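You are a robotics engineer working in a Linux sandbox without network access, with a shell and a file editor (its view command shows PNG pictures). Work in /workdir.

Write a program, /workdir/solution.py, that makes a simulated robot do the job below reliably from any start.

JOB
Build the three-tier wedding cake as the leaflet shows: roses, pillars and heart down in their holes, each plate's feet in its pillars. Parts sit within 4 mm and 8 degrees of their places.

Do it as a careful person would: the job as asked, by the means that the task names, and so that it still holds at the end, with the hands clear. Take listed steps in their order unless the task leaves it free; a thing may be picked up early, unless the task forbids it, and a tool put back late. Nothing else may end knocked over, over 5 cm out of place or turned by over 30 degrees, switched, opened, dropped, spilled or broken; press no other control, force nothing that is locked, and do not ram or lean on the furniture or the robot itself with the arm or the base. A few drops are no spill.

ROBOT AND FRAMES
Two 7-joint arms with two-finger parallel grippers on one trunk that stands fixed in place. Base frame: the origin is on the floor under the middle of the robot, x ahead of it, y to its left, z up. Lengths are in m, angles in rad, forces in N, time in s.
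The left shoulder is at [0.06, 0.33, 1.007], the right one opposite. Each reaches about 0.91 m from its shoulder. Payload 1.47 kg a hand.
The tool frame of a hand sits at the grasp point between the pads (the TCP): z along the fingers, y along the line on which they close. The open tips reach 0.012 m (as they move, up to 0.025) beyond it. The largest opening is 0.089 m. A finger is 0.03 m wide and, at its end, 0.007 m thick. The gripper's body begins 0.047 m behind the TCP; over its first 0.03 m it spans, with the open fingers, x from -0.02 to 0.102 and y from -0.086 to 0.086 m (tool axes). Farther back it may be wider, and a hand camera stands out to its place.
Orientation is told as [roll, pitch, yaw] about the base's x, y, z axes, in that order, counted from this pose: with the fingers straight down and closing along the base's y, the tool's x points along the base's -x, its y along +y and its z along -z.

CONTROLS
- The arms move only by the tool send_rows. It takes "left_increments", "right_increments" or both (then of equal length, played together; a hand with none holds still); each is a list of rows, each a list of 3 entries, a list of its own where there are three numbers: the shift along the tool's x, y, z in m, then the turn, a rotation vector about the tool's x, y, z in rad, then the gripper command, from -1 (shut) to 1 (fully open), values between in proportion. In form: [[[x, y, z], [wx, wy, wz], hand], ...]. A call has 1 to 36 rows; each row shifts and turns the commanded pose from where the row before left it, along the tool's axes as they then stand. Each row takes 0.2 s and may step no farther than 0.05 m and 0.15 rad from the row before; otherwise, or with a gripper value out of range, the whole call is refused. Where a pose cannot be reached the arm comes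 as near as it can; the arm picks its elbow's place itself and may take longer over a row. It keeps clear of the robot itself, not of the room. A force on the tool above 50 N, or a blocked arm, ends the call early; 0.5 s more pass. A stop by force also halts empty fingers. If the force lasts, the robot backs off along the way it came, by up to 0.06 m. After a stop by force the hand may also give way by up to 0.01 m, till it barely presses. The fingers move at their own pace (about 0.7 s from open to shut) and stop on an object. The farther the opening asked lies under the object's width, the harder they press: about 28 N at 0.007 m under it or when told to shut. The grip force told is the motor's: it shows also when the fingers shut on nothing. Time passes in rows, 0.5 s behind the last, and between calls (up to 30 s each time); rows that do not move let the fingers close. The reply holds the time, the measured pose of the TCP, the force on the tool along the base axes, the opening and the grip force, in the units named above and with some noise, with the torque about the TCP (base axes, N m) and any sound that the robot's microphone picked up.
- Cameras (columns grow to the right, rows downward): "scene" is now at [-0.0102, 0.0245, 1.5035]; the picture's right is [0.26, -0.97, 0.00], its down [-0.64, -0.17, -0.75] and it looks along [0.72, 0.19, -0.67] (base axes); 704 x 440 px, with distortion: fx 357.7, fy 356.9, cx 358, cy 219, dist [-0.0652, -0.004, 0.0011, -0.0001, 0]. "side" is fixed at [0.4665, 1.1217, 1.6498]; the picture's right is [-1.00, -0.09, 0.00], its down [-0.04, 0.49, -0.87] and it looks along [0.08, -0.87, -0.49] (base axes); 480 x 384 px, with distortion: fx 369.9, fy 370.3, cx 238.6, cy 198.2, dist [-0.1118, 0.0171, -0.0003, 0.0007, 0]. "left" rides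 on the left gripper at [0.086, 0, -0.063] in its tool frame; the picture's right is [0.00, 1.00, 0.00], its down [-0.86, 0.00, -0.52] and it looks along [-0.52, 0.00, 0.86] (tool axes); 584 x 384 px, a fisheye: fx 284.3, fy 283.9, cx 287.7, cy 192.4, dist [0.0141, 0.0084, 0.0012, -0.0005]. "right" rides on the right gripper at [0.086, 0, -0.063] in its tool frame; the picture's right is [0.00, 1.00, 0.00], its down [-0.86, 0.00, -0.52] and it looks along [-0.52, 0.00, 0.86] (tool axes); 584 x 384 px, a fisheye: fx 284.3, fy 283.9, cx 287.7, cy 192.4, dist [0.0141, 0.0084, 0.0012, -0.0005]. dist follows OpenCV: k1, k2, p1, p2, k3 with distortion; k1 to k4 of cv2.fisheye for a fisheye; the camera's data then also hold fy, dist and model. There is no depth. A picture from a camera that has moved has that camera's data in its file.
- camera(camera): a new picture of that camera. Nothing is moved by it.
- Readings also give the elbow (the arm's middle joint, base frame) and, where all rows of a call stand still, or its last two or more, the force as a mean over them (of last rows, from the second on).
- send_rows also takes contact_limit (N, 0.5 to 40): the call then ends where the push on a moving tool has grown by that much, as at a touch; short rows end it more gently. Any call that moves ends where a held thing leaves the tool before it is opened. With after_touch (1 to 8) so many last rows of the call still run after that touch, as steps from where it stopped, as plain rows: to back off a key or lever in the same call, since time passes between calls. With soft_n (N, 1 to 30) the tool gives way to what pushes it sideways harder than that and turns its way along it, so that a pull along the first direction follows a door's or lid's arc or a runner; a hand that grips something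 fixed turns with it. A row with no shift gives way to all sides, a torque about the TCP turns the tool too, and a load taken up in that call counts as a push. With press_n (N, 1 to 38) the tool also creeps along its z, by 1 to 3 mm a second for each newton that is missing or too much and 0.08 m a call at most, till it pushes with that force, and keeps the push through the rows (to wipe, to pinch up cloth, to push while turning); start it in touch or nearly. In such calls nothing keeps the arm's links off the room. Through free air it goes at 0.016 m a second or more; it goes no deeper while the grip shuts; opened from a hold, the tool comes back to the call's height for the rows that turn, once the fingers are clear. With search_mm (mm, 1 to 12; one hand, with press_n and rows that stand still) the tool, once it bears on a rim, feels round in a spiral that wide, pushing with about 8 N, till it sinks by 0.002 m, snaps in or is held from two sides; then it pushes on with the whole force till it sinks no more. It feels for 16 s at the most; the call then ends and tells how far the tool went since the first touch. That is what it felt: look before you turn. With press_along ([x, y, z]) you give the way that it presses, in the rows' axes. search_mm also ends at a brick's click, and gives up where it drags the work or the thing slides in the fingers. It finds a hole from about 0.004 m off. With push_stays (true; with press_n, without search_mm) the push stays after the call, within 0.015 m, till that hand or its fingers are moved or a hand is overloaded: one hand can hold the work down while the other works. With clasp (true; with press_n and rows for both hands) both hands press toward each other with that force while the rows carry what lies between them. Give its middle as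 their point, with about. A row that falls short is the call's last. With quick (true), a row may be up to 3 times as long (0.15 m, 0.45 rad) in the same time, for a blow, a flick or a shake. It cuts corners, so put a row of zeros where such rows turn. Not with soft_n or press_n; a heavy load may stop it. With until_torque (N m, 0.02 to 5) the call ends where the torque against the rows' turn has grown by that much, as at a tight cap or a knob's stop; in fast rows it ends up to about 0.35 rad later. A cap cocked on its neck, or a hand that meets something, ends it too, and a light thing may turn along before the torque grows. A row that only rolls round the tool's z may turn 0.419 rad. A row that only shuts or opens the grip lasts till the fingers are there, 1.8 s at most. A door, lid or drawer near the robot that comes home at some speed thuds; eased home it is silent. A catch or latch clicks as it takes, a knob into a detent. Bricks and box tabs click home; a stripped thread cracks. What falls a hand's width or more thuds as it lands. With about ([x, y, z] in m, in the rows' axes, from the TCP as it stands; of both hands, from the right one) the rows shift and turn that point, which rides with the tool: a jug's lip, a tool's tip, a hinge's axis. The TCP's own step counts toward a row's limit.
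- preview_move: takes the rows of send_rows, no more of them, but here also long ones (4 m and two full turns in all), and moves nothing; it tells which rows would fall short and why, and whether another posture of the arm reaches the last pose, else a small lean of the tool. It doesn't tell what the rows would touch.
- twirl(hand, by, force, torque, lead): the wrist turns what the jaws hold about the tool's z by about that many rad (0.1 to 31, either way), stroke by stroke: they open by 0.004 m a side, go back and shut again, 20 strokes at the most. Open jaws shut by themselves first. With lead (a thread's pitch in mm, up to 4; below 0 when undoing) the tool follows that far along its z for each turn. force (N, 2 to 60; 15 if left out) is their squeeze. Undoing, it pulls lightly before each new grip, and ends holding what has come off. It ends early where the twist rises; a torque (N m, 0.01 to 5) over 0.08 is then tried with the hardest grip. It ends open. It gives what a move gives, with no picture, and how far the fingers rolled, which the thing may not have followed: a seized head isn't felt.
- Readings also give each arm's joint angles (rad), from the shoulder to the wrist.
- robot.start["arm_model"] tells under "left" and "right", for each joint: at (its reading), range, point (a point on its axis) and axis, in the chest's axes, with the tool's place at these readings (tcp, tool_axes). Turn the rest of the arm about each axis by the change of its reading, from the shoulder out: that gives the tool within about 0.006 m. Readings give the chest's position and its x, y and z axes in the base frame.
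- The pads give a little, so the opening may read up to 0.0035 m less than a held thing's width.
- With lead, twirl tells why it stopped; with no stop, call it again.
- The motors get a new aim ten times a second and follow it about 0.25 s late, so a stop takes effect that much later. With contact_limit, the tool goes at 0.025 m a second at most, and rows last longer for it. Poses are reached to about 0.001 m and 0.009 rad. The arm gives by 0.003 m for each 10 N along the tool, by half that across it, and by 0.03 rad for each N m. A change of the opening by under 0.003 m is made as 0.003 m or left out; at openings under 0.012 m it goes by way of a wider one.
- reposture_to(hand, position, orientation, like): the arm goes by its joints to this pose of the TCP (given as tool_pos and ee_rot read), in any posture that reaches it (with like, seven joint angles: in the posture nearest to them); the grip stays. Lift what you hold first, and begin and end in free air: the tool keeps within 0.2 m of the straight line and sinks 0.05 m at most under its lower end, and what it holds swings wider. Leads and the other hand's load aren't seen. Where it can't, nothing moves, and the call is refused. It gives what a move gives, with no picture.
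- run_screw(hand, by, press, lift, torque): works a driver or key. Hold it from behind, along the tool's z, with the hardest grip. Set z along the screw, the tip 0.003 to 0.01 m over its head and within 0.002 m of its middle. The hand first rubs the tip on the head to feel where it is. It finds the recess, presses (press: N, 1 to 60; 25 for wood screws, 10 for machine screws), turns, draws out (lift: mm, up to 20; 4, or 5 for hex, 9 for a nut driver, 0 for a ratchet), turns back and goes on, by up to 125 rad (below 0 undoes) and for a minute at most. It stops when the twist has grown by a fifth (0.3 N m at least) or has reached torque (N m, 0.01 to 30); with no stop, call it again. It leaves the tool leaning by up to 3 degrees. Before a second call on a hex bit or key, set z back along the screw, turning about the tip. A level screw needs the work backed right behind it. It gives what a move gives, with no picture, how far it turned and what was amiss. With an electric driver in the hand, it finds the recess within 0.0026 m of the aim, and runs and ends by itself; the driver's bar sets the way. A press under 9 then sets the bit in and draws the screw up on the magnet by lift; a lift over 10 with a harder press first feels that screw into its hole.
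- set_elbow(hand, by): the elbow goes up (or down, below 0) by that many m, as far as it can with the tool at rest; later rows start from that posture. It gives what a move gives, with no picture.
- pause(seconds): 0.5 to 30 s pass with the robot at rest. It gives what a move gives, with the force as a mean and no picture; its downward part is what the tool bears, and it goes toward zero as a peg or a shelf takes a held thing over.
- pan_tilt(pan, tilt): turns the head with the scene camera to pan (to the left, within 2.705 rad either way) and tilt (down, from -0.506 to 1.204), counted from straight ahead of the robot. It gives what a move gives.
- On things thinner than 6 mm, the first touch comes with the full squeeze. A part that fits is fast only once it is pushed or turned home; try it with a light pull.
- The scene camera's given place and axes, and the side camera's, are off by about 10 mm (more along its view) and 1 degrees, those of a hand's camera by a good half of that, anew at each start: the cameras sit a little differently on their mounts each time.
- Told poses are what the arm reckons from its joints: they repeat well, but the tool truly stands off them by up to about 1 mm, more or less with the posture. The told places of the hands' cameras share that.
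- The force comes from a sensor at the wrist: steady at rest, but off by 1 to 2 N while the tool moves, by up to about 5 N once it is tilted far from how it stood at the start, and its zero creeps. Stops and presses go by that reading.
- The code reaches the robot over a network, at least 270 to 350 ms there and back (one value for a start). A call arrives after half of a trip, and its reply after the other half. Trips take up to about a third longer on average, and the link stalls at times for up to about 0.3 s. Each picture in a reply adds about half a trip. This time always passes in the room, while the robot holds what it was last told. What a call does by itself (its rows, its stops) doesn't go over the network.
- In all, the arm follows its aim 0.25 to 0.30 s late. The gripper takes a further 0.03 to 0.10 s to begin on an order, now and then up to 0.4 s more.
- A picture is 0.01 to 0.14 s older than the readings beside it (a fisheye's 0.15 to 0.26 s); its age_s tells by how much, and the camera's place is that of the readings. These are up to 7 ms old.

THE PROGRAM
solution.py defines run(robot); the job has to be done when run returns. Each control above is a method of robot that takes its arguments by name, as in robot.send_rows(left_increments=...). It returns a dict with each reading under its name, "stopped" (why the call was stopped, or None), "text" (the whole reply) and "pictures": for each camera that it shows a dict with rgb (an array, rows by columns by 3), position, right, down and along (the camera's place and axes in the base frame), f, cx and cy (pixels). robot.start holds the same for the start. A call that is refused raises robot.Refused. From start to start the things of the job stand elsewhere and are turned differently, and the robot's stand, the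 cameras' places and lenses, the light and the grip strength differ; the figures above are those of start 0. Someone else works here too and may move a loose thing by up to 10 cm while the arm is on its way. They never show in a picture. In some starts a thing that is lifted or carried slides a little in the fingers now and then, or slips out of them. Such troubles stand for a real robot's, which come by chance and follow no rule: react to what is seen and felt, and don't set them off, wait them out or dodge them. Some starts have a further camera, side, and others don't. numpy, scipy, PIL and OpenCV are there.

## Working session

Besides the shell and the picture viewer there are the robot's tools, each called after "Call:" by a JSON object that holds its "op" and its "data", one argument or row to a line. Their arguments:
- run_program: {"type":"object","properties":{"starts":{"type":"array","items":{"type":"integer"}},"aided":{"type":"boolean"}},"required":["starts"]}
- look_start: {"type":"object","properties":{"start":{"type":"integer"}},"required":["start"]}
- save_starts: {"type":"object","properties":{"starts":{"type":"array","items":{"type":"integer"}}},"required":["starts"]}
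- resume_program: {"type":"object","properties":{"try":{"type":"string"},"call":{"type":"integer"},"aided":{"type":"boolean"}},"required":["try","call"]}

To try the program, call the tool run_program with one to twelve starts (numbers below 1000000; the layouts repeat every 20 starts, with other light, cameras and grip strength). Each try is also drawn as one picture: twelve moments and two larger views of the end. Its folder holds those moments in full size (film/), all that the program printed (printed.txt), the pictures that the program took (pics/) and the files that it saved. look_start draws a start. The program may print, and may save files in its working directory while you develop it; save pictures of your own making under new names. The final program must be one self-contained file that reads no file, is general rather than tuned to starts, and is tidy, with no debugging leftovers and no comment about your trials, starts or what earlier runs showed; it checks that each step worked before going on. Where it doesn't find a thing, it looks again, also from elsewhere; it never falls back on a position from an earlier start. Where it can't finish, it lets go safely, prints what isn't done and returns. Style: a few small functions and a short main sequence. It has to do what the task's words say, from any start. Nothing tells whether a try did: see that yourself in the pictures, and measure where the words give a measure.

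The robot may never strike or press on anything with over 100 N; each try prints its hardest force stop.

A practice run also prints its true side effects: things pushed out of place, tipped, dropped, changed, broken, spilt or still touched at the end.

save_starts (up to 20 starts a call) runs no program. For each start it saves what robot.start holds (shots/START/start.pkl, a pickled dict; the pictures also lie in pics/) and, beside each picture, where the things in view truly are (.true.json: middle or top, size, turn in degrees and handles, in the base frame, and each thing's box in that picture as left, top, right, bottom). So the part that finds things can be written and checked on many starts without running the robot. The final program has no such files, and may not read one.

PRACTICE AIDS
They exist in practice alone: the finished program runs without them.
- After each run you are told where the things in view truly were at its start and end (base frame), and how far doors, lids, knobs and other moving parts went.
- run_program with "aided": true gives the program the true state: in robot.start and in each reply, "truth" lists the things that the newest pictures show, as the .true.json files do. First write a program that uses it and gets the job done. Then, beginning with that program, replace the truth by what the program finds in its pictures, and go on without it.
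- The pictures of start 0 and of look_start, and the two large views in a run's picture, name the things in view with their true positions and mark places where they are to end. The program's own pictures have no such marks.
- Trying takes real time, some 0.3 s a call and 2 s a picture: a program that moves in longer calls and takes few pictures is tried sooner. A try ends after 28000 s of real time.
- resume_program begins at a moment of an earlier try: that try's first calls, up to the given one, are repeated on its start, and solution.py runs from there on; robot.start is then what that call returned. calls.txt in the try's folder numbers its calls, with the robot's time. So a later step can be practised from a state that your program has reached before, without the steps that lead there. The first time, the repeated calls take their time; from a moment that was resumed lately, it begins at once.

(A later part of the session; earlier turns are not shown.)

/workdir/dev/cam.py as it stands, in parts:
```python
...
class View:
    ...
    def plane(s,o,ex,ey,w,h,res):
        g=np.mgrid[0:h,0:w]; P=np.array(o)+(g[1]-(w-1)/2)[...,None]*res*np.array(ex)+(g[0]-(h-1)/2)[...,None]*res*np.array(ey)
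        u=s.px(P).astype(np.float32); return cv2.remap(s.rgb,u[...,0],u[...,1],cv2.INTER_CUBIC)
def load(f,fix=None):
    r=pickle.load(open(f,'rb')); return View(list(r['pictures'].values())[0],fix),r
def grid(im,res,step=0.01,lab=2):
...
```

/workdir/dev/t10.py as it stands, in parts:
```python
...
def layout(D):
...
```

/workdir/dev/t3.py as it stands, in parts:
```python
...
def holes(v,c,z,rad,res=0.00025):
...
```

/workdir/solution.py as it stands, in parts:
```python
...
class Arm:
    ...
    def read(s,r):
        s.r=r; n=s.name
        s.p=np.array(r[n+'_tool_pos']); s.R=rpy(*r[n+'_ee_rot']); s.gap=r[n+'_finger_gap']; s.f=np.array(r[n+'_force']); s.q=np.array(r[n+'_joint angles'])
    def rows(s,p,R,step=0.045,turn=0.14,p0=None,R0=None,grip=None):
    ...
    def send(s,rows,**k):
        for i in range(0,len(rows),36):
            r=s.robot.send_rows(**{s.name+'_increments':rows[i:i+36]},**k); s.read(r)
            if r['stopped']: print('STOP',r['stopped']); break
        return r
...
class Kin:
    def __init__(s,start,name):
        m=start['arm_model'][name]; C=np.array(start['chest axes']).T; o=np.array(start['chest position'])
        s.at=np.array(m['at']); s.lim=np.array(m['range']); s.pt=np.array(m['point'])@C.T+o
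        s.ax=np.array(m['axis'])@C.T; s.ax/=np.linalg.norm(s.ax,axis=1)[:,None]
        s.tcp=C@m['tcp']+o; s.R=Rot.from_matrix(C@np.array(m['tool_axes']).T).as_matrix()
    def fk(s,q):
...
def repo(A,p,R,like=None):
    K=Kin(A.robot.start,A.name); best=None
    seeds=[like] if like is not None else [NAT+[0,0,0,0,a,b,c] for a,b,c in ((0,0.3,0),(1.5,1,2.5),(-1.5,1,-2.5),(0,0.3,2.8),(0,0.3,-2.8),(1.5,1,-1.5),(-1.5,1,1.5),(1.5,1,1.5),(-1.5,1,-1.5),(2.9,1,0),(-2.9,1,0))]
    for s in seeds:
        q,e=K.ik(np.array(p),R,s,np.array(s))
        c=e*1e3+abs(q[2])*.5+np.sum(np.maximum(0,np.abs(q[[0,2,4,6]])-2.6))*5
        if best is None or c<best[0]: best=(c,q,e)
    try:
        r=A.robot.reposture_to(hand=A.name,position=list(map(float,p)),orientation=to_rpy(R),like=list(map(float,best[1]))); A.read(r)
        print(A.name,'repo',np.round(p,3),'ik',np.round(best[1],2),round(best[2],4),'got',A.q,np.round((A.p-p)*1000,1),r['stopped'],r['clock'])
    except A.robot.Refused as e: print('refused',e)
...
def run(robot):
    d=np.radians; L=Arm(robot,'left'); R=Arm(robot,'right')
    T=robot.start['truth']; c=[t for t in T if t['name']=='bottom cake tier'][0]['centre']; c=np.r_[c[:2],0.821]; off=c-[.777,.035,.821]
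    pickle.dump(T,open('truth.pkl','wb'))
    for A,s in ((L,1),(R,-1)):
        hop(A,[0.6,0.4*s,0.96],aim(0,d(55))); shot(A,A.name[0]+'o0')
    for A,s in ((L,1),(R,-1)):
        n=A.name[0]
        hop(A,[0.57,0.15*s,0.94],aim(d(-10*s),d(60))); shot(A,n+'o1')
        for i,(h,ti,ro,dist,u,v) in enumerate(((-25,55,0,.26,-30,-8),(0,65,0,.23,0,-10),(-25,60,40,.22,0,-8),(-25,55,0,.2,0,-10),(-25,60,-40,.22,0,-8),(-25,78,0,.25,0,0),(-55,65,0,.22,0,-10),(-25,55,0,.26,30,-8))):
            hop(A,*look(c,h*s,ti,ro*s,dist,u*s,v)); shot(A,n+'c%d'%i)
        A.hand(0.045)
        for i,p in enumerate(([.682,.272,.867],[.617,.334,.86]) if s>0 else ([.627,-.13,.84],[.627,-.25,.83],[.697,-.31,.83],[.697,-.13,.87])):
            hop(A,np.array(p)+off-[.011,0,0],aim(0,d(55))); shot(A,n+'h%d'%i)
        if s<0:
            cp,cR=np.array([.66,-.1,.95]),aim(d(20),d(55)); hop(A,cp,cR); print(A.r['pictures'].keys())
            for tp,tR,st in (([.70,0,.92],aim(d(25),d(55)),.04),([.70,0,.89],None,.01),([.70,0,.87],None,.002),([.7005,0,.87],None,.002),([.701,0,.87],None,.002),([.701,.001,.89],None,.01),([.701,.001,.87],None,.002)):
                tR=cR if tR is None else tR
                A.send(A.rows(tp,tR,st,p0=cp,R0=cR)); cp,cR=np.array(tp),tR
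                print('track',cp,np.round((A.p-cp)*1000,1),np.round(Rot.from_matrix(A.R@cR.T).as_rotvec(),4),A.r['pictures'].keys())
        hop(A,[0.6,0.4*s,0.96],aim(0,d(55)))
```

View /workdir/dev/m.png

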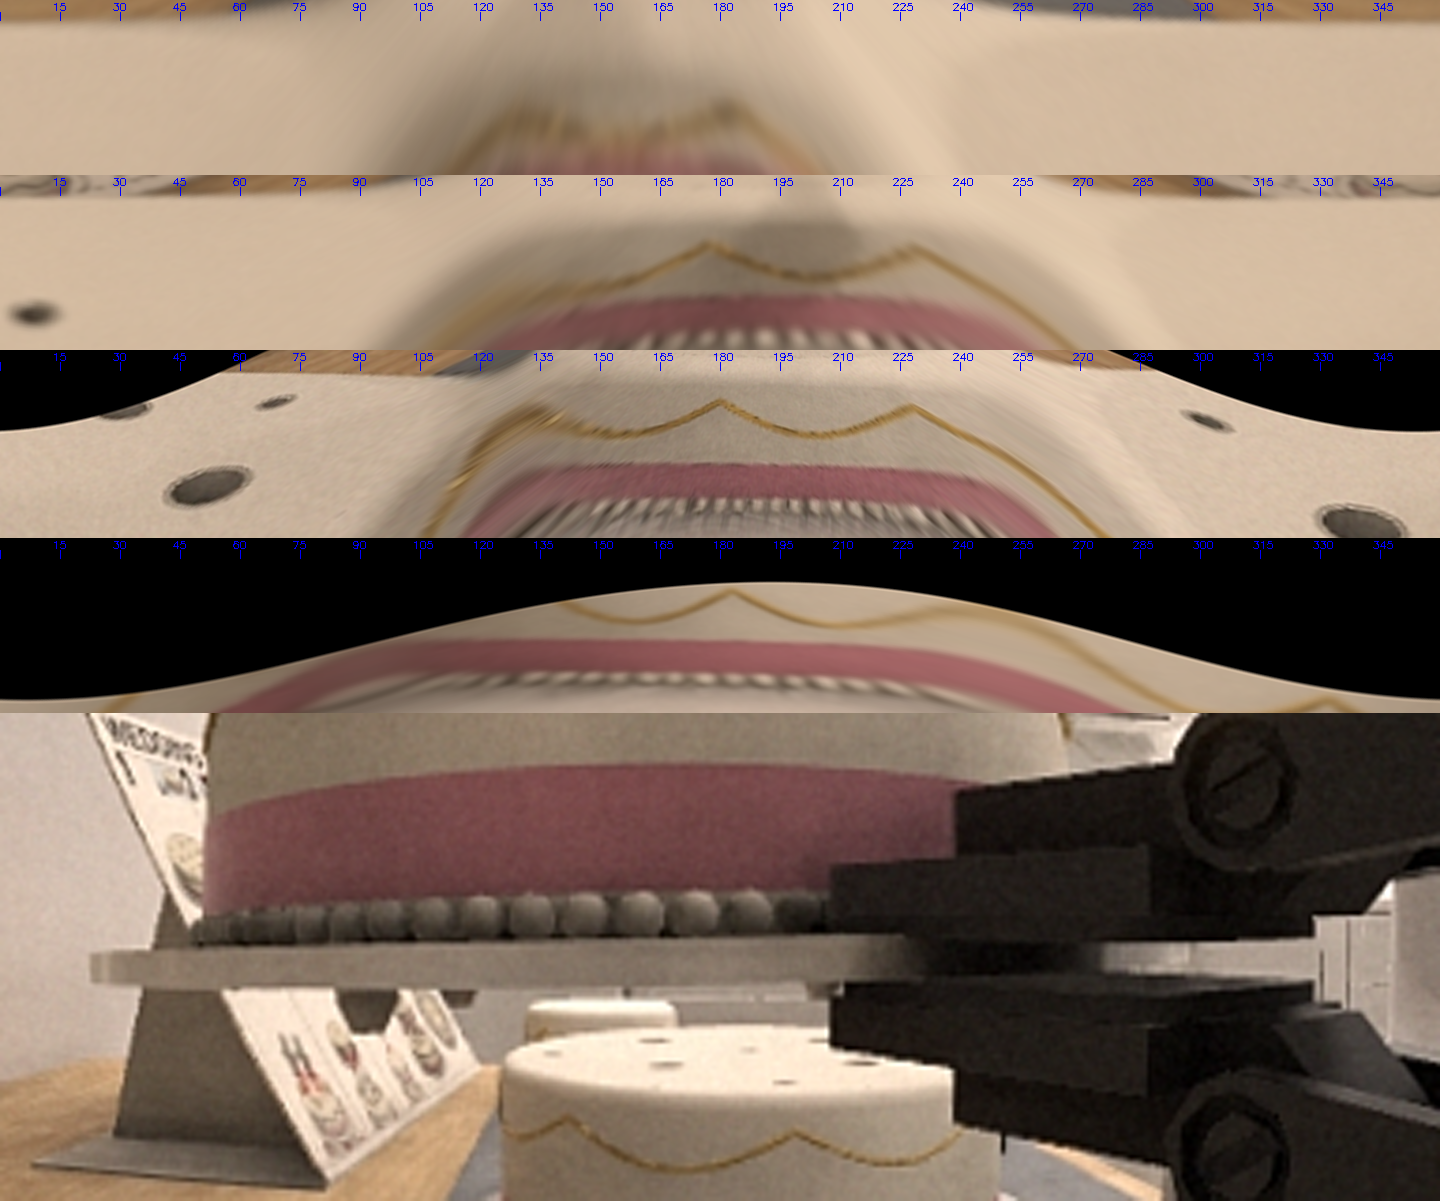

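```bash
cd /workdir; cat > dev/t14.py <<'EOF'
import sys; sys.path.insert(0,'dev')
from t10 import *
def side(v,c,w,h,res):
    d=np.r_[c[:2]-v.o[:2],0]; d/=np.linalg.norm(d); return grid(v.plane(c,[d[1],-d[0],0],[0,0,-1],w,h,res),res)
fr=np.load('dev/fix18r.npy')
A=[]
for f in ('runs/007_start18/t0.pkl',):
    v=load(f,fr)[0]; print(v.o); A.append(side(v,np.array([.837,-.225,.79]),700,500,.0002))
v=load('runs/003_start18/a4.pkl',fr)[0]; print(v.o); A.append(grid(v.plane([.694,-.13,.79],[0,-1,0],[0,0,-1],700,500,.0002),.0002))
B=[]
v=load('runs/005_start18/tr0.pkl',fr)[0]; print(v.o); B.append(grid(v.plane([.837,-.225,.817],[0,-1,0],[-1,0,0],700,700,.0002),.0002))
B.append(grid(v.plane([.837,-.225,.767],[0,-1,0],[-1,0,0],700,700,.0002),.0002))
cv2.imwrite('dev/m.png',np.vstack([np.hstack(A),np.hstack(B)]))
# triangulate top hole
O=[];Dd=[]
for n in ('005_start18/tr0','005_start18/tr1','005_start18/tr2','003_start18/a0','003_start18/a1','003_start18/a3'):
    v=load(f'runs/{n}.pkl',fr)[0]; H,_=holes(v,np.array([.837,-.225]),.817,.025)
    if len(H): O.append(v.o); d=H[0,:3]-v.o; Dd.append(d/np.linalg.norm(d)); print(n,H[0],v.o)
M=[np.eye(3)-np.outer(d,d) for d in Dd]; print(np.linalg.solve(sum(M),sum(m@o for m,o in zip(M,O))))
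EOF
python dev/t14.py
```

```text
[ 0.8494 -0.3998  0.8223]
[ 0.557  -0.1733  0.9345]
[ 0.7544 -0.193   0.9911]
005_start18/tr0 [ 0.8365 -0.2246  0.817   0.0065] [ 0.7544 -0.193   0.9911]
005_start18/tr1 [ 0.8366 -0.2243  0.817   0.0063] [ 0.7063 -0.2417  0.9554]
005_start18/tr2 [ 0.8367 -0.2249  0.817   0.0066] [ 0.7891 -0.1847  1.0003]
003_start18/a0 [ 0.8385 -0.2242  0.817   0.0063] [ 0.6927 -0.2018  1.0113]
003_start18/a1 [ 0.8379 -0.2248  0.817   0.0065] [ 0.7464 -0.1564  0.9806]
003_start18/a3 [ 0.8394 -0.226   0.817   0.0064] [ 0.685  -0.2116  0.9929]
[ 0.8366 -0.2245  0.8186]
```

View /workdir/dev/m.png

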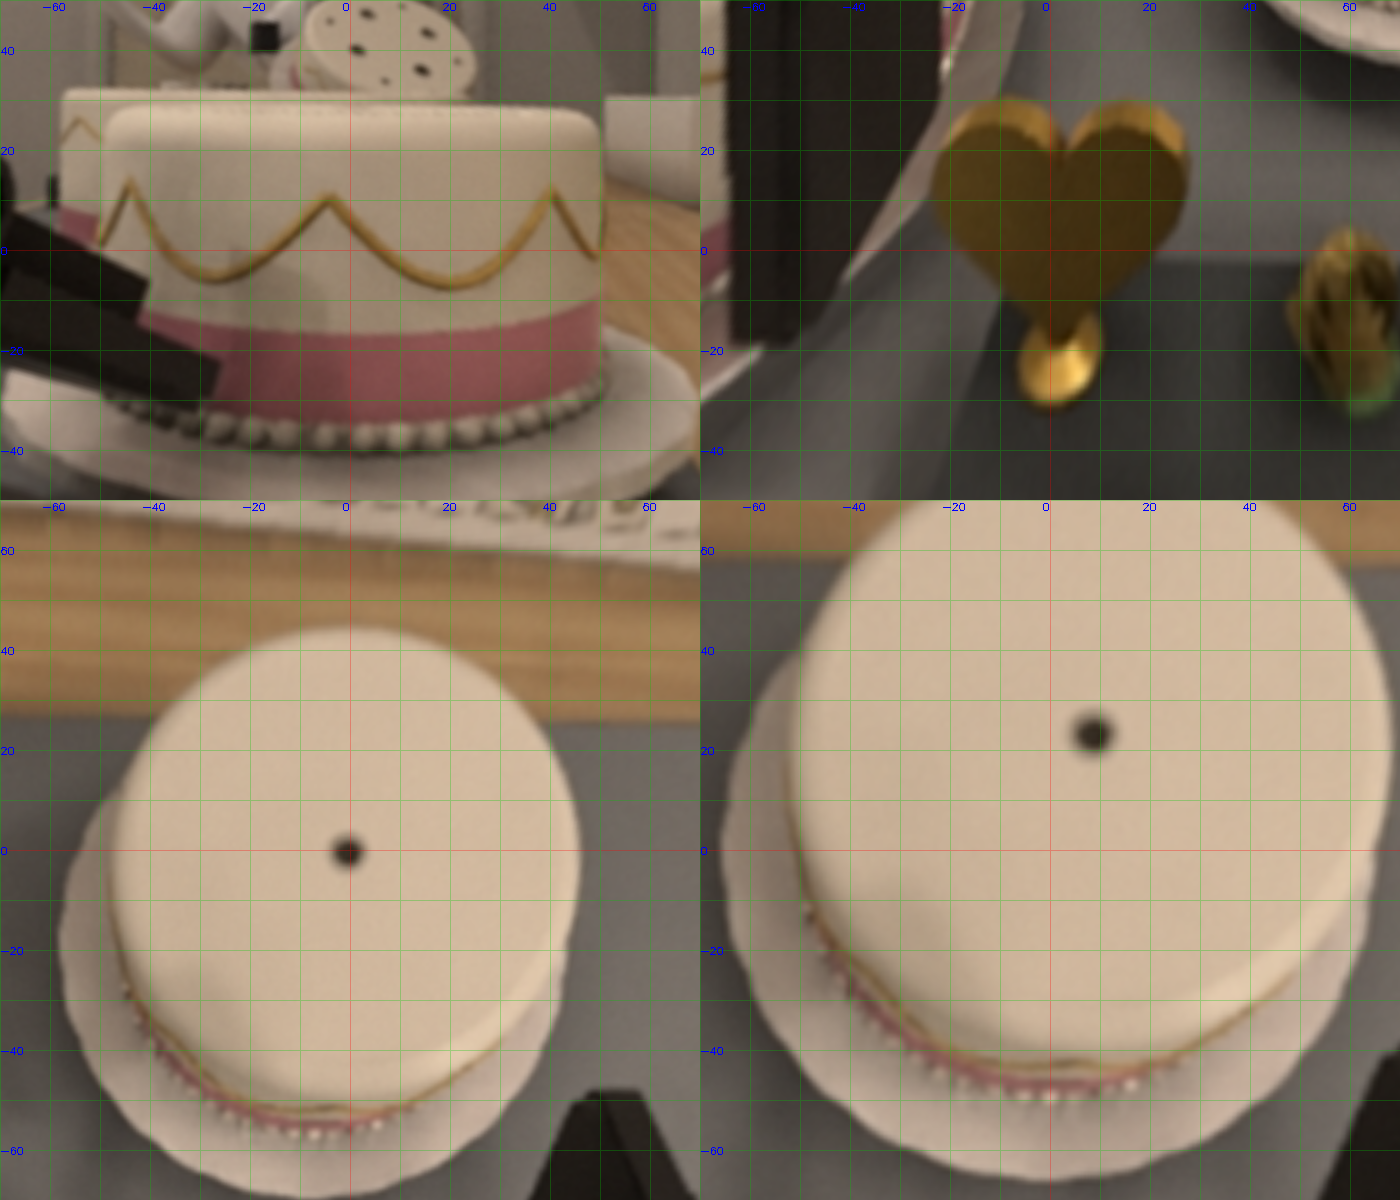

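```bash
cd /workdir; cat > dev/t15.py <<'EOF'
import sys; sys.path.insert(0,'dev')
from t10 import *
np.set_printoptions(precision=2)
def col(v,P,r):
    im=v.plane(P,[1,0,0],[0,1,0],21,21,r/10).reshape(-1,3).astype(float)+4
    return np.median(np.c_[np.log(im[:,0]/im[:,1]),np.log(im[:,1]/im[:,2]),np.log(im[:,1])],0)
for a in 'rl':
  S={}
  for k in (0,2,3,6,7,9,11,13):
    D=f'runs/010_start{k}'; f,yaw=layout(D); fx=np.load(f'{D}/fix{a}.npy')
    w=col(load(f'{D}/{a}c3.pkl',fx)[0],np.r_[f([.78,.03]),.821],.04); S.setdefault('white',[]).append(w)
    L=[('red',[.627,-.13],.777,.012),('pink',[.627,-.37],.773,.009),('yellow',[.697,-.25],.771,.007),('heart',[.697,-.13],.8,.003),('holder',[.66,-.22],.761,.01),('mat',[.77,-.33],.738,.01),('wood',[.75,-.48],.735,.01),('ribbon',[.789,-.225],.779,.002),('cake',[.837,-.225],.819,.02)] if a=='r' else [('holder',[.65,.3],.761,.006),('mat',[.77,.42],.738,.01),('wood',[.75,.52],.735,.01),('cake',[.822,.3],.823,.02),('ring',[.682+.01,.272],.827,.001),('socket',[.682,.272],.827,.003)]
    for n in ('o0','o1','h1'):
        v=load(f'{D}/{a}{n}.pkl',fx)[0]
        for name,c,z,r in L:
            P=np.r_[f(c),z]; u=v.px(P)
            if 10<u[0]<574 and 10<u[1]<374: S.setdefault(name+' '+n,[]).append(col(v,P,r)-w)
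  for n in sorted(S): x=np.array(S[n]); print(a,n.ljust(10),np.median(x,0),x.min(0),x.max(0))
EOF
python dev/t15.py
```

```text
r cake o0    [-0.   -0.01  0.13] [-0.01 -0.01  0.01] [ 0.   -0.    0.18]
r cake o1    [-0.   -0.01  0.08] [-0.   -0.02  0.01] [ 0.   -0.    0.18]
r heart h1   [ 0.15  0.58 -1.1 ] [ 0.13  0.5  -1.18] [ 0.16  0.64 -0.97]
r heart o0   [ 0.14  0.47 -0.89] [ 0.12  0.34 -1.04] [ 0.16  0.5  -0.78]
r heart o1   [ 0.23  0.77 -1.23] [ 0.2   0.71 -1.42] [ 0.26  0.83 -1.16]
r holder h1  [-0.07 -0.08 -1.24] [-0.08 -0.1  -1.3 ] [-0.04 -0.07 -1.06]
r holder o0  [-0.08 -0.08 -1.12] [-0.1  -0.09 -1.37] [-0.07 -0.07 -1.05]
r holder o1  [-0.09 -0.09 -1.1 ] [-0.09 -0.1  -1.18] [-0.08 -0.08 -1.  ]
r mat h1     [-0.06 -0.09 -0.5 ] [-0.07 -0.1  -0.55] [-0.05 -0.08 -0.41]
r mat o0     [-0.06 -0.1  -0.39] [-0.07 -0.1  -0.53] [-0.05 -0.09 -0.34]
r mat o1     [-0.06 -0.09 -0.54] [-0.07 -0.1  -0.58] [-0.05 -0.08 -0.41]
r pink h1    [ 0.57 -0.2  -2.19] [ 0.54 -0.22 -2.38] [ 0.61 -0.17 -2.1 ]
r pink o0    [ 0.45 -0.18 -1.53] [ 0.43 -0.2  -1.65] [ 0.48 -0.17 -1.45]
r pink o1    [ 0.56 -0.19 -2.17] [ 0.52 -0.23 -2.24] [ 0.61 -0.17 -2.02]
r red h1     [ 1.01 -0.19 -2.73] [ 0.99 -0.21 -2.88] [ 1.05 -0.12 -2.59]
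r red o0     [ 0.99 -0.2  -2.36] [ 0.9  -0.25 -2.4 ] [ 1.03 -0.17 -2.11]
r red o1     [ 0.9  -0.16 -2.49] [ 0.85 -0.19 -2.6 ] [ 0.97 -0.11 -2.23]
r ribbon h1  [ 0.36 -0.16 -0.56] [ 0.34 -0.18 -0.65] [ 0.37 -0.15 -0.5 ]
r ribbon o0  [ 0.36 -0.15 -0.59] [ 0.31 -0.16 -0.73] [ 0.36 -0.13 -0.49]
r ribbon o1  [ 0.37 -0.16 -0.66] [ 0.35 -0.18 -0.8 ] [ 0.37 -0.13 -0.54]
r white      [0.02 0.1  5.03] [-0.01  0.03  4.95] [0.04 0.17 5.24]
r wood h1    [ 0.15  0.19 -0.22] [ 0.13  0.18 -0.36] [ 0.16  0.21 -0.13]
r wood o0    [ 0.14  0.2  -0.19] [ 0.13  0.19 -0.26] [ 0.16  0.21 -0.11]
r wood o1    [ 0.15  0.2  -0.26] [ 0.13  0.19 -0.36] [ 0.16  0.21 -0.15]
r yellow h1  [ 0.15  0.6  -1.27] [ 0.14  0.58 -1.37] [ 0.15  0.64 -1.16]
r yellow o0  [ 0.14  0.54 -1.07] [ 0.12  0.53 -1.2 ] [ 0.15  0.57 -1.  ]
r yellow o1  [ 0.15  0.6  -1.3 ] [ 0.14  0.56 -1.42] [ 0.15  0.63 -1.19]
l cake h1    [-0.    0.    0.07] [-0.   -0.01 -0.04] [0.   0.   0.15]
l cake o0    [-0.   -0.    0.07] [-0.   -0.01 -0.02] [0.   0.   0.15]
l cake o1    [-0.   0.   0.1] [-0.01 -0.01 -0.05] [0.   0.   0.14]
l holder h1  [-0.08 -0.08 -1.09] [-0.09 -0.09 -1.56] [-0.06 -0.06 -0.99]
l holder o0  [-0.08 -0.09 -1.03] [-0.09 -0.1  -1.18] [-0.07 -0.08 -0.91]
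l holder o1  [-0.09 -0.07 -1.26] [-0.11 -0.09 -1.42] [-0.04 -0.06 -1.13]
l mat h1     [-0.06 -0.08 -0.67] [-0.07 -0.09 -0.78] [-0.05 -0.07 -0.6 ]
l mat o0     [-0.05 -0.08 -0.63] [-0.06 -0.08 -0.73] [-0.05 -0.07 -0.53]
l mat o1     [-0.06 -0.08 -0.65] [-0.07 -0.09 -0.82] [-0.05 -0.07 -0.56]
l ring h1    [-0.02 -0.04  0.09] [-0.03 -0.05 -0.02] [-0.01 -0.04  0.2 ]
l ring o0    [-0.02 -0.04  0.05] [-0.02 -0.05 -0.05] [-0.01 -0.04  0.14]
l ring o1    [-0.02 -0.04  0.09] [-0.02 -0.05 -0.13] [-0.01 -0.03  0.16]
l socket h1  [-0.02 -0.04 -0.67] [-0.03 -0.04 -0.84] [-0.01 -0.03 -0.55]
l socket o0  [-0.01 -0.03 -0.84] [-0.03 -0.05 -0.98] [-0.01 -0.02 -0.78]
l socket o1  [-0.01 -0.04 -0.55] [-0.02 -0.04 -0.66] [-0.01 -0.03 -0.51]
l white      [0.05 0.09 5.09] [-0.04  0.02  4.95] [0.07 0.14 5.35]
l wood h1    [ 0.13  0.19 -0.39] [ 0.12  0.18 -0.49] [ 0.15  0.22 -0.33]
l wood o0    [ 0.13  0.19 -0.33] [ 0.12  0.18 -0.45] [ 0.15  0.22 -0.22]
l wood o1    [ 0.12  0.18 -0.33] [ 0.08  0.1  -0.47] [ 0.15  0.21 -0.29]
```

```bash
mkdir -p /workdir/src; cd /workdir/src; cat > a_model.py <<'EOF'
"""Builds the three-tier wedding cake of the leaflet with two arms and their hand cameras."""
from collections import namedtuple
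from itertools import permutations, product

import cv2
import numpy as np
from numpy import radians
from numpy.linalg import norm
from scipy.optimize import least_squares
from scipy.spatial.transform import Rotation

# ---------------------------------------------------------------- the kit

# A peg is anything that stands in a hole. Its heights count from the surface it stands on.
PegKind = namedtuple("PegKind", "name count radius height pin grip colour")
RED = PegKind("red rose", 1, 0.021, 0.028, 0.020, 0.031, "red")
PINK = PegKind("pink rose", 4, 0.016, 0.021, 0.020, 0.029, "pink")
YELLOW = PegKind("yellow rose", 4, 0.0135, 0.017, 0.020, 0.029, "gold")
LONG = PegKind("long pillar", 4, 0.013, 0.066, 0.022, 0.056, "white")
SHORT = PegKind("short pillar", 4, 0.012, 0.046, 0.022, 0.036, "white")
HEART = PegKind("heart", 1, 0.025, 0.054, 0.020, 0.046, "gold")

# Radii of the plate, the cake, and the rings of rose holes and pillar holes.
TierKind = namedtuple("TierKind", "name plate cake height roses pillars centre_hole")
BOTTOM = TierKind("bottom tier", 0.120, 0.100, 0.083, 0.079, 0.052, True)
MIDDLE = TierKind("middle tier", 0.086, 0.068, 0.060, 0.052, 0.036, False)
TOP = TierKind("top tier", 0.066, 0.048, 0.056, None, None, True)

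HOLDER_HEIGHT = 0.023
RISER_HEIGHT = 0.025
PLATE_THICKNESS = 0.004
FOOT_LENGTH = 0.006
USUAL_WORK_HEIGHT = 0.82  # only starts the search; the true height is measured

UP = np.array([0.0, 0.0, 1.0])
FINGERS_DOWN = np.diag([-1.0, 1.0, -1.0])


class Trouble(Exception):
    """A step did not work."""


def turned(vector):
    return Rotation.from_rotvec(vector).as_matrix()


def turn_of(matrix):
    return Rotation.from_matrix(matrix).as_rotvec()


def level(angle):
    """The level unit vector at this angle from the base's x."""
    return np.array([np.cos(angle), np.sin(angle), 0.0])


def bearing(vector):
    return np.arctan2(vector[1], vector[0])


def nearest_turn(angle, period, near=0.0):
    return near + (angle - near + period / 2) % period - period / 2


def aim(heading, tilt, roll=0.0):
    """Tool axes with the fingers `tilt` from straight down; without roll the camera is on top."""
    ahead = level(heading)
    z = np.sin(tilt) * ahead - np.cos(tilt) * UP
    y = np.cross(ahead, UP)
    return np.column_stack([np.cross(y, z), y, z]) @ turned([0, 0, roll])


class Peg:
    def __init__(self, kind, at):
        self.kind, self.at, self.yaw, self.placed = kind, np.array(at, float), 0.0, False


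class Tier:
    """`at` is the middle of the cake's top, `axes` its orientation."""

    def __init__(self, kind, at, yaw):
        self.kind, self.at, self.axes = kind, np.array(at, float), turned(yaw * UP)

    @property
    def yaw(self):
        return bearing(self.axes[:, 0])

    def ring(self, radius, phase):
        if radius is None:
            return []
        return [self.at + self.axes @ level(phase + i * np.pi / 2) * radius for i in range(4)]

    def rose_holes(self):
        return [self.at] * self.kind.centre_hole + self.ring(self.kind.roses, 0.0)

    def pillar_holes(self):
        return self.ring(self.kind.pillars, np.pi / 4)

    def holes(self):
        """The places of all holes, and which of them are the wide ones."""
        narrow, wide = self.rose_holes(), self.pillar_holes()
        return np.array(narrow + wide), np.arange(len(narrow + wide)) >= len(narrow)


class Scene:
    """What is known about the table: tiers, pegs and their stands."""

    def __init__(self):
        self.tiers, self.pegs, self.stands, self.mat = {}, [], [], None

    def columns(self, without=None):
        """Everything as upright cylinders: rows of x, y, radius, top."""
        rows = [(0.0, 0.0, 9.0, self.mat)] + self.stands
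        for tier in self.tiers.values():
            if tier is not without:
                x, y, z = tier.at
                rows.append((x, y, tier.kind.cake, z))
                rows.append((x, y, tier.kind.plate, z - tier.kind.height + 0.008))
        rows += [(*peg.at[:2], peg.kind.radius, peg.at[2] + peg.kind.height)
                 for peg in self.pegs if peg is not without]
        return np.array(rows)

    def gaps(self, points, without=None):
        """How far these points stay from each thing."""
        columns = self.columns(without)
        aside = np.hypot(points[:, :1] - columns[:, 0], points[:, 1:2] - columns[:, 1]) - columns[:, 2]
        above = points[:, 2:] - columns[:, 3]
        return np.maximum(aside, above).min(axis=0)


EOF
cat > b_hand.py <<'EOF'
# ---------------------------------------------------------------- the hands

CAMERA_AT = np.array([0.086, 0.0, -0.063])
FINGER_HALF_WIDTH = 0.015


def tip_length(gap):
    """How far the fingertips reach beyond the TCP."""
    return np.interp(gap, [0.0, 0.03, 0.06, 0.089], [0.024, 0.0245, 0.0205, 0.012])


def box_points(*spans):
    axes = [np.linspace(a, b, int(abs(b - a) / 0.014) + 2) for a, b in spans]
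    return np.stack(np.meshgrid(*axes), axis=-1).reshape(-1, 3)


def gripper_points(gap):
    """Points that fill the gripper, its camera and the wrist, in the tool frame."""
    tip, pad, width = tip_length(gap), gap / 2, (-FINGER_HALF_WIDTH, FINGER_HALF_WIDTH)
    half = np.vstack([
        box_points(width, (pad, pad + 0.007), (tip - 0.013, tip)),
        box_points(width, (pad, pad + 0.015), (tip - 0.032, tip - 0.013)),
        box_points(width, (pad, pad + 0.030), (tip - 0.055, tip - 0.034)),
        box_points(width, (0.0, 0.056 + 0.34 * gap), (-0.056, -0.042)),
        box_points((-0.020, 0.020), (0.0, 0.052), (-0.077, -0.047)),
        box_points((-0.038, 0.038), (0.0, 0.045), (-0.230, -0.080)),
        box_points((-0.062, -0.038), (0.0, 0.018), (-0.120, -0.082)),
        box_points((0.040, 0.105), (0.0, 0.020), (-0.085, -0.050))])
    return np.vstack([half, half * [1, -1, 1]])


class Arm:
    """The kinematics of one arm."""

    def __init__(self, start, name):
        model = start["arm_model"][name]
        chest, origin = np.array(start["chest axes"]).T, np.array(start["chest position"])
        self.side = 1 if name == "left" else -1
        self.zero, self.limits = np.array(model["at"]), np.array(model["range"])
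        self.points = np.array(model["point"]) @ chest.T + origin
        self.axes = np.array(model["axis"]) @ chest.T
        self.axes /= norm(self.axes, axis=1, keepdims=True)
        self.tcp, self.tool = chest @ model["tcp"] + origin, chest @ np.array(model["tool_axes"]).T
        self.shoulder = self.points[0]

    def forward(self, joints):
        """The tool's place and axes, and the Jacobian."""
        rotation, shift, points, axes = np.eye(3), np.zeros(3), [], []
        steps = turned(self.axes * (joints - self.zero)[:, None])
        for point, axis, step in zip(self.points, self.axes, steps):
            points.append(rotation @ point + shift)
            axes.append(rotation @ axis)
            shift, rotation = shift + rotation @ (point - step @ point), rotation @ step
        tcp, axes = rotation @ self.tcp + shift, np.array(axes)
        return tcp, rotation @ self.tool, np.vstack([np.cross(axes, tcp - points).T, 0.3 * axes.T])

    def posture(self, place, axes):
        """Joint angles for a pose with the elbow up, or None where it is out of easy reach."""
        liked = np.array([-self.side * bearing(place - self.shoulder), 0.6, 0, 2.0, 0, -0.3, 0])
        joints = liked.copy()
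        for step in range(70):
            tcp, tool, jacobian = self.forward(joints)
            error = np.r_[place - tcp, 0.3 * turn_of(axes @ tool.T)]
            inverse = jacobian.T @ np.linalg.inv(jacobian @ jacobian.T + 1e-4 * np.eye(6))
            change = inverse @ error
            if step < 40:
                change += 0.2 * (np.eye(7) - inverse @ jacobian) @ (liked - joints)
            elif norm(error) < 1e-4:
                return joints if joints[3] > 0.75 else None
            change *= 0.3 / max(0.3, abs(change).max())
            joints = np.clip(joints + change, self.limits[:, 0] + 0.05, self.limits[:, 1] - 0.05)
        return None


def between(first, second, step, turn):
    """Poses along the straight way from one pose to another, the last one included."""
    shift, twist = second[0] - first[0], turn_of(first[1].T @ second[1])
    count = int(max(norm(shift) / step, norm(twist) / turn)) + 1
    return [(first[0] + shift * part, first[1] @ turned(twist * part))
            for part in np.arange(1, count + 1) / count]


class Hand:
    """One arm with its gripper and camera. A pose is a pair of place and axes."""

    def __init__(self, robot, name, scene):
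        self.robot, self.name, self.scene = robot, name, scene
        self.arm = Arm(robot.start, name)
        self.side = self.arm.side
        self.mount = np.zeros(6)  # the camera's shift and turn from where it is told to be
        self.offset = np.zeros(3)  # brings this arm's readings into the scene's frame
        self.white = np.zeros(3)  # the colour of icing in this camera
        self.load, self.load_points = None, np.zeros((0, 3))
        self.read(robot.start)
        self.goal, self.opening = self.pose, self.gap

    def read(self, reply):
        self.axes = Rotation.from_euler("xyz", reply[self.name + "_ee_rot"]).as_matrix() @ FINGERS_DOWN
        self.place = self.offset + reply[self.name + "_tool_pos"]
        self.pose = self.place, self.axes
        self.gap = reply[self.name + "_finger_gap"]
        self.force = np.array(reply[self.name + "_force"])
        self.joints = np.array(reply[self.name + "_joint angles"])
        self.reply = reply  # DEV

    def follow(self, poses, **options):
        """Plays one row for each pose. Returns why the arm stopped early, if it did."""
        grip = float(np.clip(self.opening / 0.0445 - 1, -1, 1))
        for first in range(0, len(poses), 36):
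            rows = []
            for place, axes in poses[first:first + 36]:
                was_at, was = self.goal
                rows.append([(was.T @ (place - was_at)).tolist(), turn_of(was.T @ axes).tolist(), grip])
                self.goal = place, axes
            reply = self.robot.send_rows(**{self.name + "_increments": rows}, **options)
            self.read(reply)
            log(self.name, "rows", len(rows), "at", self.place, "err", (self.place - self.goal[0]) * 1e3, "q", self.joints.round(2), "F", self.force, "gap", self.gap, "t", reply["clock"], reply["stopped"] or "")  # DEV
            if reply["stopped"]:
                self.goal = self.pose
                return reply["stopped"]
        return None

    def move(self, *poses, step=0.035, turn=0.12):
        """Goes straight from pose to pose and checks that it arrived."""
        way = [row for pair in zip((self.goal,) + poses, poses) for row in between(*pair, step, turn)]
        stopped = self.follow(way)
        if stopped or norm(self.place - poses[-1][0]) > 0.008:
            self.goal = self.pose
            raise Trouble(f"the {self.name} arm did not arrive ({stopped or 'out of reach'})")

    def raised(self, height):
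        return self.goal[0] + height * UP, self.goal[1]

    def set_gap(self, opening):
        self.opening = opening
        self.follow([self.goal])

    def reposture(self, place, axes):
        """Goes to a pose by the joints, into the elbow-up posture. Needs plenty of room."""
        joints = self.arm.posture(place, axes)
        angles = Rotation.from_matrix(axes @ FINGERS_DOWN).as_euler("xyz")
        self.read(self.robot.reposture_to(hand=self.name, position=(place - self.offset).tolist(),
                                          orientation=angles.tolist(), like=joints.tolist()))
        self.goal = (place, axes) if norm(self.place - place) < 0.003 else self.pose
        log(self.name, "reposture", self.place, "q", self.joints.round(2))  # DEV

    def gaps(self, pose, opening, without=None):
        points = np.vstack([gripper_points(opening), self.load_points])
        return self.scene.gaps(pose[0] + points @ pose[1].T, without or self.load)

    def route(self, target):
        """The shortest of a few ways to a pose that keeps clear of everything."""
        opening = max(self.opening, self.gap)
        wanted = np.minimum(0.012, np.minimum(*(self.gaps(p, opening) for p in (self.goal, target))) - 0.002)
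        top = max(self.goal[0][2], target[0][2])
        ways = [[target]]
        for back, rise in product((0.0, 0.06), (0.0, 0.025, 0.05, 0.09, 0.14, 0.22)):
            ways.append([(np.r_[place[:2] - back * level(bearing(axes[:, 2]))[:2], top + rise], axes)
                         for place, axes in (self.goal, target)] + [target])

        def shortfall(way):
            poses = [p for pair in zip([self.goal] + way, way) for p in between(*pair, 0.015, 0.1)]
            return max(0.0, max((wanted - self.gaps(pose, opening)).max() for pose in poses))

        ways.sort(key=lambda way: norm(np.diff([p for p, _ in [self.goal] + way], axis=0), axis=1).sum())
        return next((way for way in ways if shortfall(way) == 0), None) or min(ways, key=shortfall)

    def travel(self, target, **pace):
        self.move(*self.route(target), **pace)

    def rest_pose(self):
        return np.array([0.66, 0.47 * self.side, self.scene.mat + 0.2]), aim(radians(10) * self.side, radians(60))

    def rest(self):
        if norm(self.place - self.rest_pose()[0]) > 0.02:
            self.travel(self.rest_pose(), step=0.045)

    def heading_to(self, place):
        return bearing(place - self.arm.shoulder)

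    def look(self):
        view = View(self.robot.camera(camera=self.name)["pictures"][self.name], self)
        keep(self, view)  # DEV
        return view


def facing(target, axes, distance, up=10, aside=0):
    """The pose that shows a target so many degrees above and beside the camera's axis."""
    pitch = radians(up) - np.arctan2(0.52, 0.86)
    ray = np.array([np.sin(pitch), np.tan(radians(aside)), np.cos(pitch)])
    return target - axes @ (CAMERA_AT + distance * ray / norm(ray)), axes


EOF
cat > c_sight.py <<'EOF'
# ---------------------------------------------------------------- sight

class View:
    """A picture of a hand's fisheye camera."""

    def __init__(self, picture, hand):
        self.picture, self.hand, self.tool = picture, hand, hand.pose
        self.logs = np.log(picture["rgb"].astype(np.float32) + 4)
        self.told = Rotation.from_matrix(np.c_[picture["right"], picture["down"], picture["along"]]).as_matrix()

    def camera(self, mount=None):
        mount = self.hand.mount if mount is None else mount
        return self.hand.offset + self.picture["position"] + self.told @ mount[:3], self.told @ turned(mount[3:])

    def pixels(self, points, mount=None):
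        origin, axes = self.camera(mount)
        local, picture = (points - origin) @ axes, self.picture
        aside = np.hypot(local[..., 0], local[..., 1]) + 1e-9
        angle = np.arctan2(aside, local[..., 2])
        scale = angle * np.polyval(picture["dist"][::-1] + [1.0], angle ** 2) / aside
        return local[..., :2] * scale[..., None] * [picture["f"], picture["fy"]] + [picture["cx"], picture["cy"]]

    def colours(self, points):
        """Log colours at a grid of points, counted from the icing's; black outside the picture."""
        pixels = self.pixels(points).astype(np.float32)
        return cv2.remap(self.logs, pixels, None, cv2.INTER_LINEAR, borderValue=(1.4,) * 3) - self.hand.white


def grid(centre, half, cell, axes=np.eye(3)):
    """Points of a rectangle in the plane of the first two axes."""
    u, v = (np.arange(-int(h / cell), int(h / cell) + 1) * cell for h in np.broadcast_to(half, 2))
    return centre + u[:, None, None] * axes[:, 0] + v[None, :, None] * axes[:, 1]


def brightness(colours):
    return np.exp(colours.mean(axis=-1)).astype(np.float32)


def likeness(colours, name):
    """From 0 to 1: how much each point has the named colour."""
    red, gold, light = colours[..., 0] - colours[..., 1], colours[..., 1] - colours[..., 2], colours[..., 1]
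    limits = {"red": [(red - 0.7) / 0.2],
              "pink": [(red - 0.2) / 0.2, (0.8 - red) / 0.1, (0.05 - gold) / 0.1, (-0.85 - light) / 0.2],
              "petal": [(red - 0.2) / 0.25, (0.1 - gold) / 0.1],
              "gold": [(gold - 0.32) / 0.2],
              "white": [(light + 0.4) / 0.7, (0.1 - gold) / 0.06, (0.1 - red) / 0.06]}[name]
    return np.clip(np.min(limits, axis=0) + 0.5, 0, 1).astype(np.float32)


def ring_mean(image, inner, outer, cell):
    """At each point, the image's mean over a ring around it."""
    reach = int(outer / cell) + 1
    radius = np.hypot(*np.mgrid[-reach:reach + 1, -reach:reach + 1]) * cell
    kernel = np.clip(np.minimum(outer - radius, radius - inner if inner else cell) / cell + 0.5, 0, 1)
    return cv2.filter2D(image, -1, kernel / kernel.sum())


def peak(score, points):
    """The highest score and its place."""
    index = np.unravel_index(score.argmax(), score.shape)
    return score[index], points[index]


def dark_spots(view, points):
    """Round dark spots on icing within a grid of points: their places, and which are wide."""
    cell = norm(points[1, 0] - points[0, 0])
    image = brightness(view.colours(points))
    kernel = np.ones((int(0.02 / cell) | 1,) * 2)
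    ground = cv2.morphologyEx(cv2.GaussianBlur(image, (0, 0), 0.0005 / cell), cv2.MORPH_CLOSE, kernel)
    excess = 0.78 - image / ground
    count, labels, stats, _ = cv2.connectedComponentsWithStats((excess > 0).astype(np.uint8))
    places, wide = [], []
    for label in range(1, count):
        left, top, width, height, area = stats[label]
        window = np.s_[top:top + height, left:left + width]
        diameter = 2 * cell * np.sqrt(area / np.pi)
        if (0.004 < diameter < 0.02 and 0.6 < width / height < 1.6 and area > 0.62 * width * height
                and ground[window].min() > 0.45 * np.percentile(ground, 95)):
            weight = np.minimum(excess[window], 0.15) * (labels[window] == label)
            places.append(np.tensordot(weight, points[window], 2) / weight.sum())
            wide.append(diameter > 0.0108)
    return np.reshape(places, (-1, 3)), np.array(wide, bool)


def table_grid(height, cell):
    """Points over all that the arms can reach in front of the robot."""
    return grid(np.array([0.76, 0.0, height]), (0.26, 0.62), cell)


def search_tier(view, kind, points, near_yaw=0.0):
    """Finds a tier by its pattern of holes, seen anywhere near the height of these points."""
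    places, wide = dark_spots(view, points)
    spots = places[:, 0] + 1j * places[:, 1]
    holes, wide_holes = Tier(kind, np.zeros(3), 0.0).holes()
    model = holes[:, 0] + 1j * holes[:, 1]
    best = 5, None, None
    for first, second in permutations(spots[wide], 2):
        factor = (second - first) / (model[-1] - model[-2])
        centre = first - factor * model[-2]
        if 0.87 < abs(factor) < 1.15:
            hits = (abs(centre + factor * model[:, None] - spots).min(axis=1) < 0.004).sum()
            best = max(best, (hits, centre, factor), key=lambda item: item[0])
    _, centre, factor = best
    if centre is None:
        return None
    origin = view.camera()[0]
    seen = np.array([centre.real, centre.imag, points[0, 0, 2]])
    return Tier(kind, origin + (seen - origin) / abs(factor), nearest_turn(np.angle(factor), np.pi / 2, near_yaw))


def sight_holes(view, tier, within=0.006):
    """The tier's holes that show near where they are expected: (view, number, pixel) for each."""
    places, wide = dark_spots(view, grid(tier.at, tier.kind.cake + within, 0.0004, tier.axes))
    sightings = []
    for number, (hole, is_wide) in enumerate(zip(*tier.holes())):
        away = norm(places - hole, axis=1) + (wide != is_wide)
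        if len(away) and away.min() < within:
            sightings.append((view, number, view.pixels(places[away.argmin()])))
    return sightings


def shifted(tier, change):
    """A copy of the tier, shifted and turned by six numbers."""
    copy = Tier(tier.kind, tier.at + change[:3], 0.0)
    copy.axes = turned(change[3:]) @ tier.axes
    return copy


def misfit(tier, sightings, mount=None):
    holes = tier.holes()[0]
    return np.concatenate([view.pixels(holes[number], mount) - pixel for view, number, pixel in sightings])


def fit_tier(tier, sightings, freedom):
    """The tier's pose that fits the sightings; `freedom` is how unsure each of the six numbers is."""
    def errors(change):
        return np.r_[misfit(shifted(tier, change * freedom), sightings) / 0.4, change]

    return shifted(tier, least_squares(errors, np.zeros(6), loss="soft_l1").x * freedom)


def sight_fingertips(view):
    """The pixel of the middle of the shut fingers' front edge, seen against icing, and its place."""
    place, axes = view.tool
    tip, cell = place + axes @ [FINGER_HALF_WIDTH, 0, tip_length(0)], 0.0002
    points = grid(tip, (0.012, 0.006), cell, axes[:, [1, 2, 0]])
    image = brightness(view.colours(points))
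    dark = np.clip((np.percentile(image, 85) - image) / np.ptp(np.percentile(image, [15, 85])) * 2 - 0.5, 0, 1)
    across = dark[:, :12].mean(axis=1)
    middle = np.average(np.arange(len(across)), weights=across)
    length = dark[np.add.outer([-22, 14], np.arange(9)).ravel() + int(middle)].mean(axis=0).sum()
    return view.pixels(points[0, 0] + cell * (middle * axes[:, 1] + (length - 0.5) * axes[:, 2])), tip


def fit_mount(hand, tier, sightings, fingertips=None):
    """Fits the camera's mounting together with the pose of the level tier that it saw."""
    def errors(x):
        holes = misfit(shifted(tier, np.r_[x[6:9], 0, 0, x[9]]), sightings, x[:6])
        if fingertips is None:
            return holes
        view, pixel, tip = fingertips
        return np.r_[holes, np.tile(view.pixels(tip, x[:6]) - pixel, 40)]

    fit = least_squares(errors, np.r_[hand.mount, np.zeros(4)], loss="soft_l1", x_scale=0.001)
    hand.mount = fit.x[:6]
    log(hand.name, "mount", hand.mount * 1e3, "n", len(sightings), "rms", np.sqrt(np.mean(fit.fun ** 2)))  # DEV
    return shifted(tier, np.r_[fit.x[6:9], 0, 0, fit.x[9]])


def mark_height(kind):
    """The height at which a peg is looked for."""
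    return kind.height * (1.0 if kind.colour == "white" else 0.75 if kind is HEART else 0.6)


def peg_score(view, kind, points):
    """Up to 1: how well a standing peg of this kind shows at each point."""
    cell, radius = norm(points[1, 0] - points[0, 0]), kind.radius
    image = likeness(view.colours(points), kind.colour)
    if kind is HEART:
        return ring_mean(image, 0, 0.004, cell)
    if kind.colour == "white":
        dark = ring_mean(image, 0, 0.006, cell) + ring_mean(image, radius + 0.001, radius + 0.004, cell)
        return ring_mean(image, 0.0075, radius - 0.001, cell) - dark / 2
    return ring_mean(image, 0, 0.85 * radius, cell) - ring_mean(image, 1.25 * radius, 1.7 * radius, cell)


def search_pegs(views, kind, seat, count, taken):
    """Up to `count` standing pegs that two views agree on, away from the (place, radius) pairs taken."""
    points = table_grid(seat + mark_height(kind), 0.0015)
    score = np.sort([peg_score(view, kind, points) for view in views], axis=0)[-2]
    found = []
    for _ in range(count):
        for place, radius in taken + [(peg.at, 0.02) for peg in found]:
            score[norm(points[..., :2] - place[:2], axis=-1) < radius + 0.01] = 0
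        value, place = peak(score, points)
        log("search", kind.name, value, place)  # DEV
        if value > 0.35:
            found.append(Peg(kind, np.r_[place[:2], seat]))
    return found


def socket_score(view, points):
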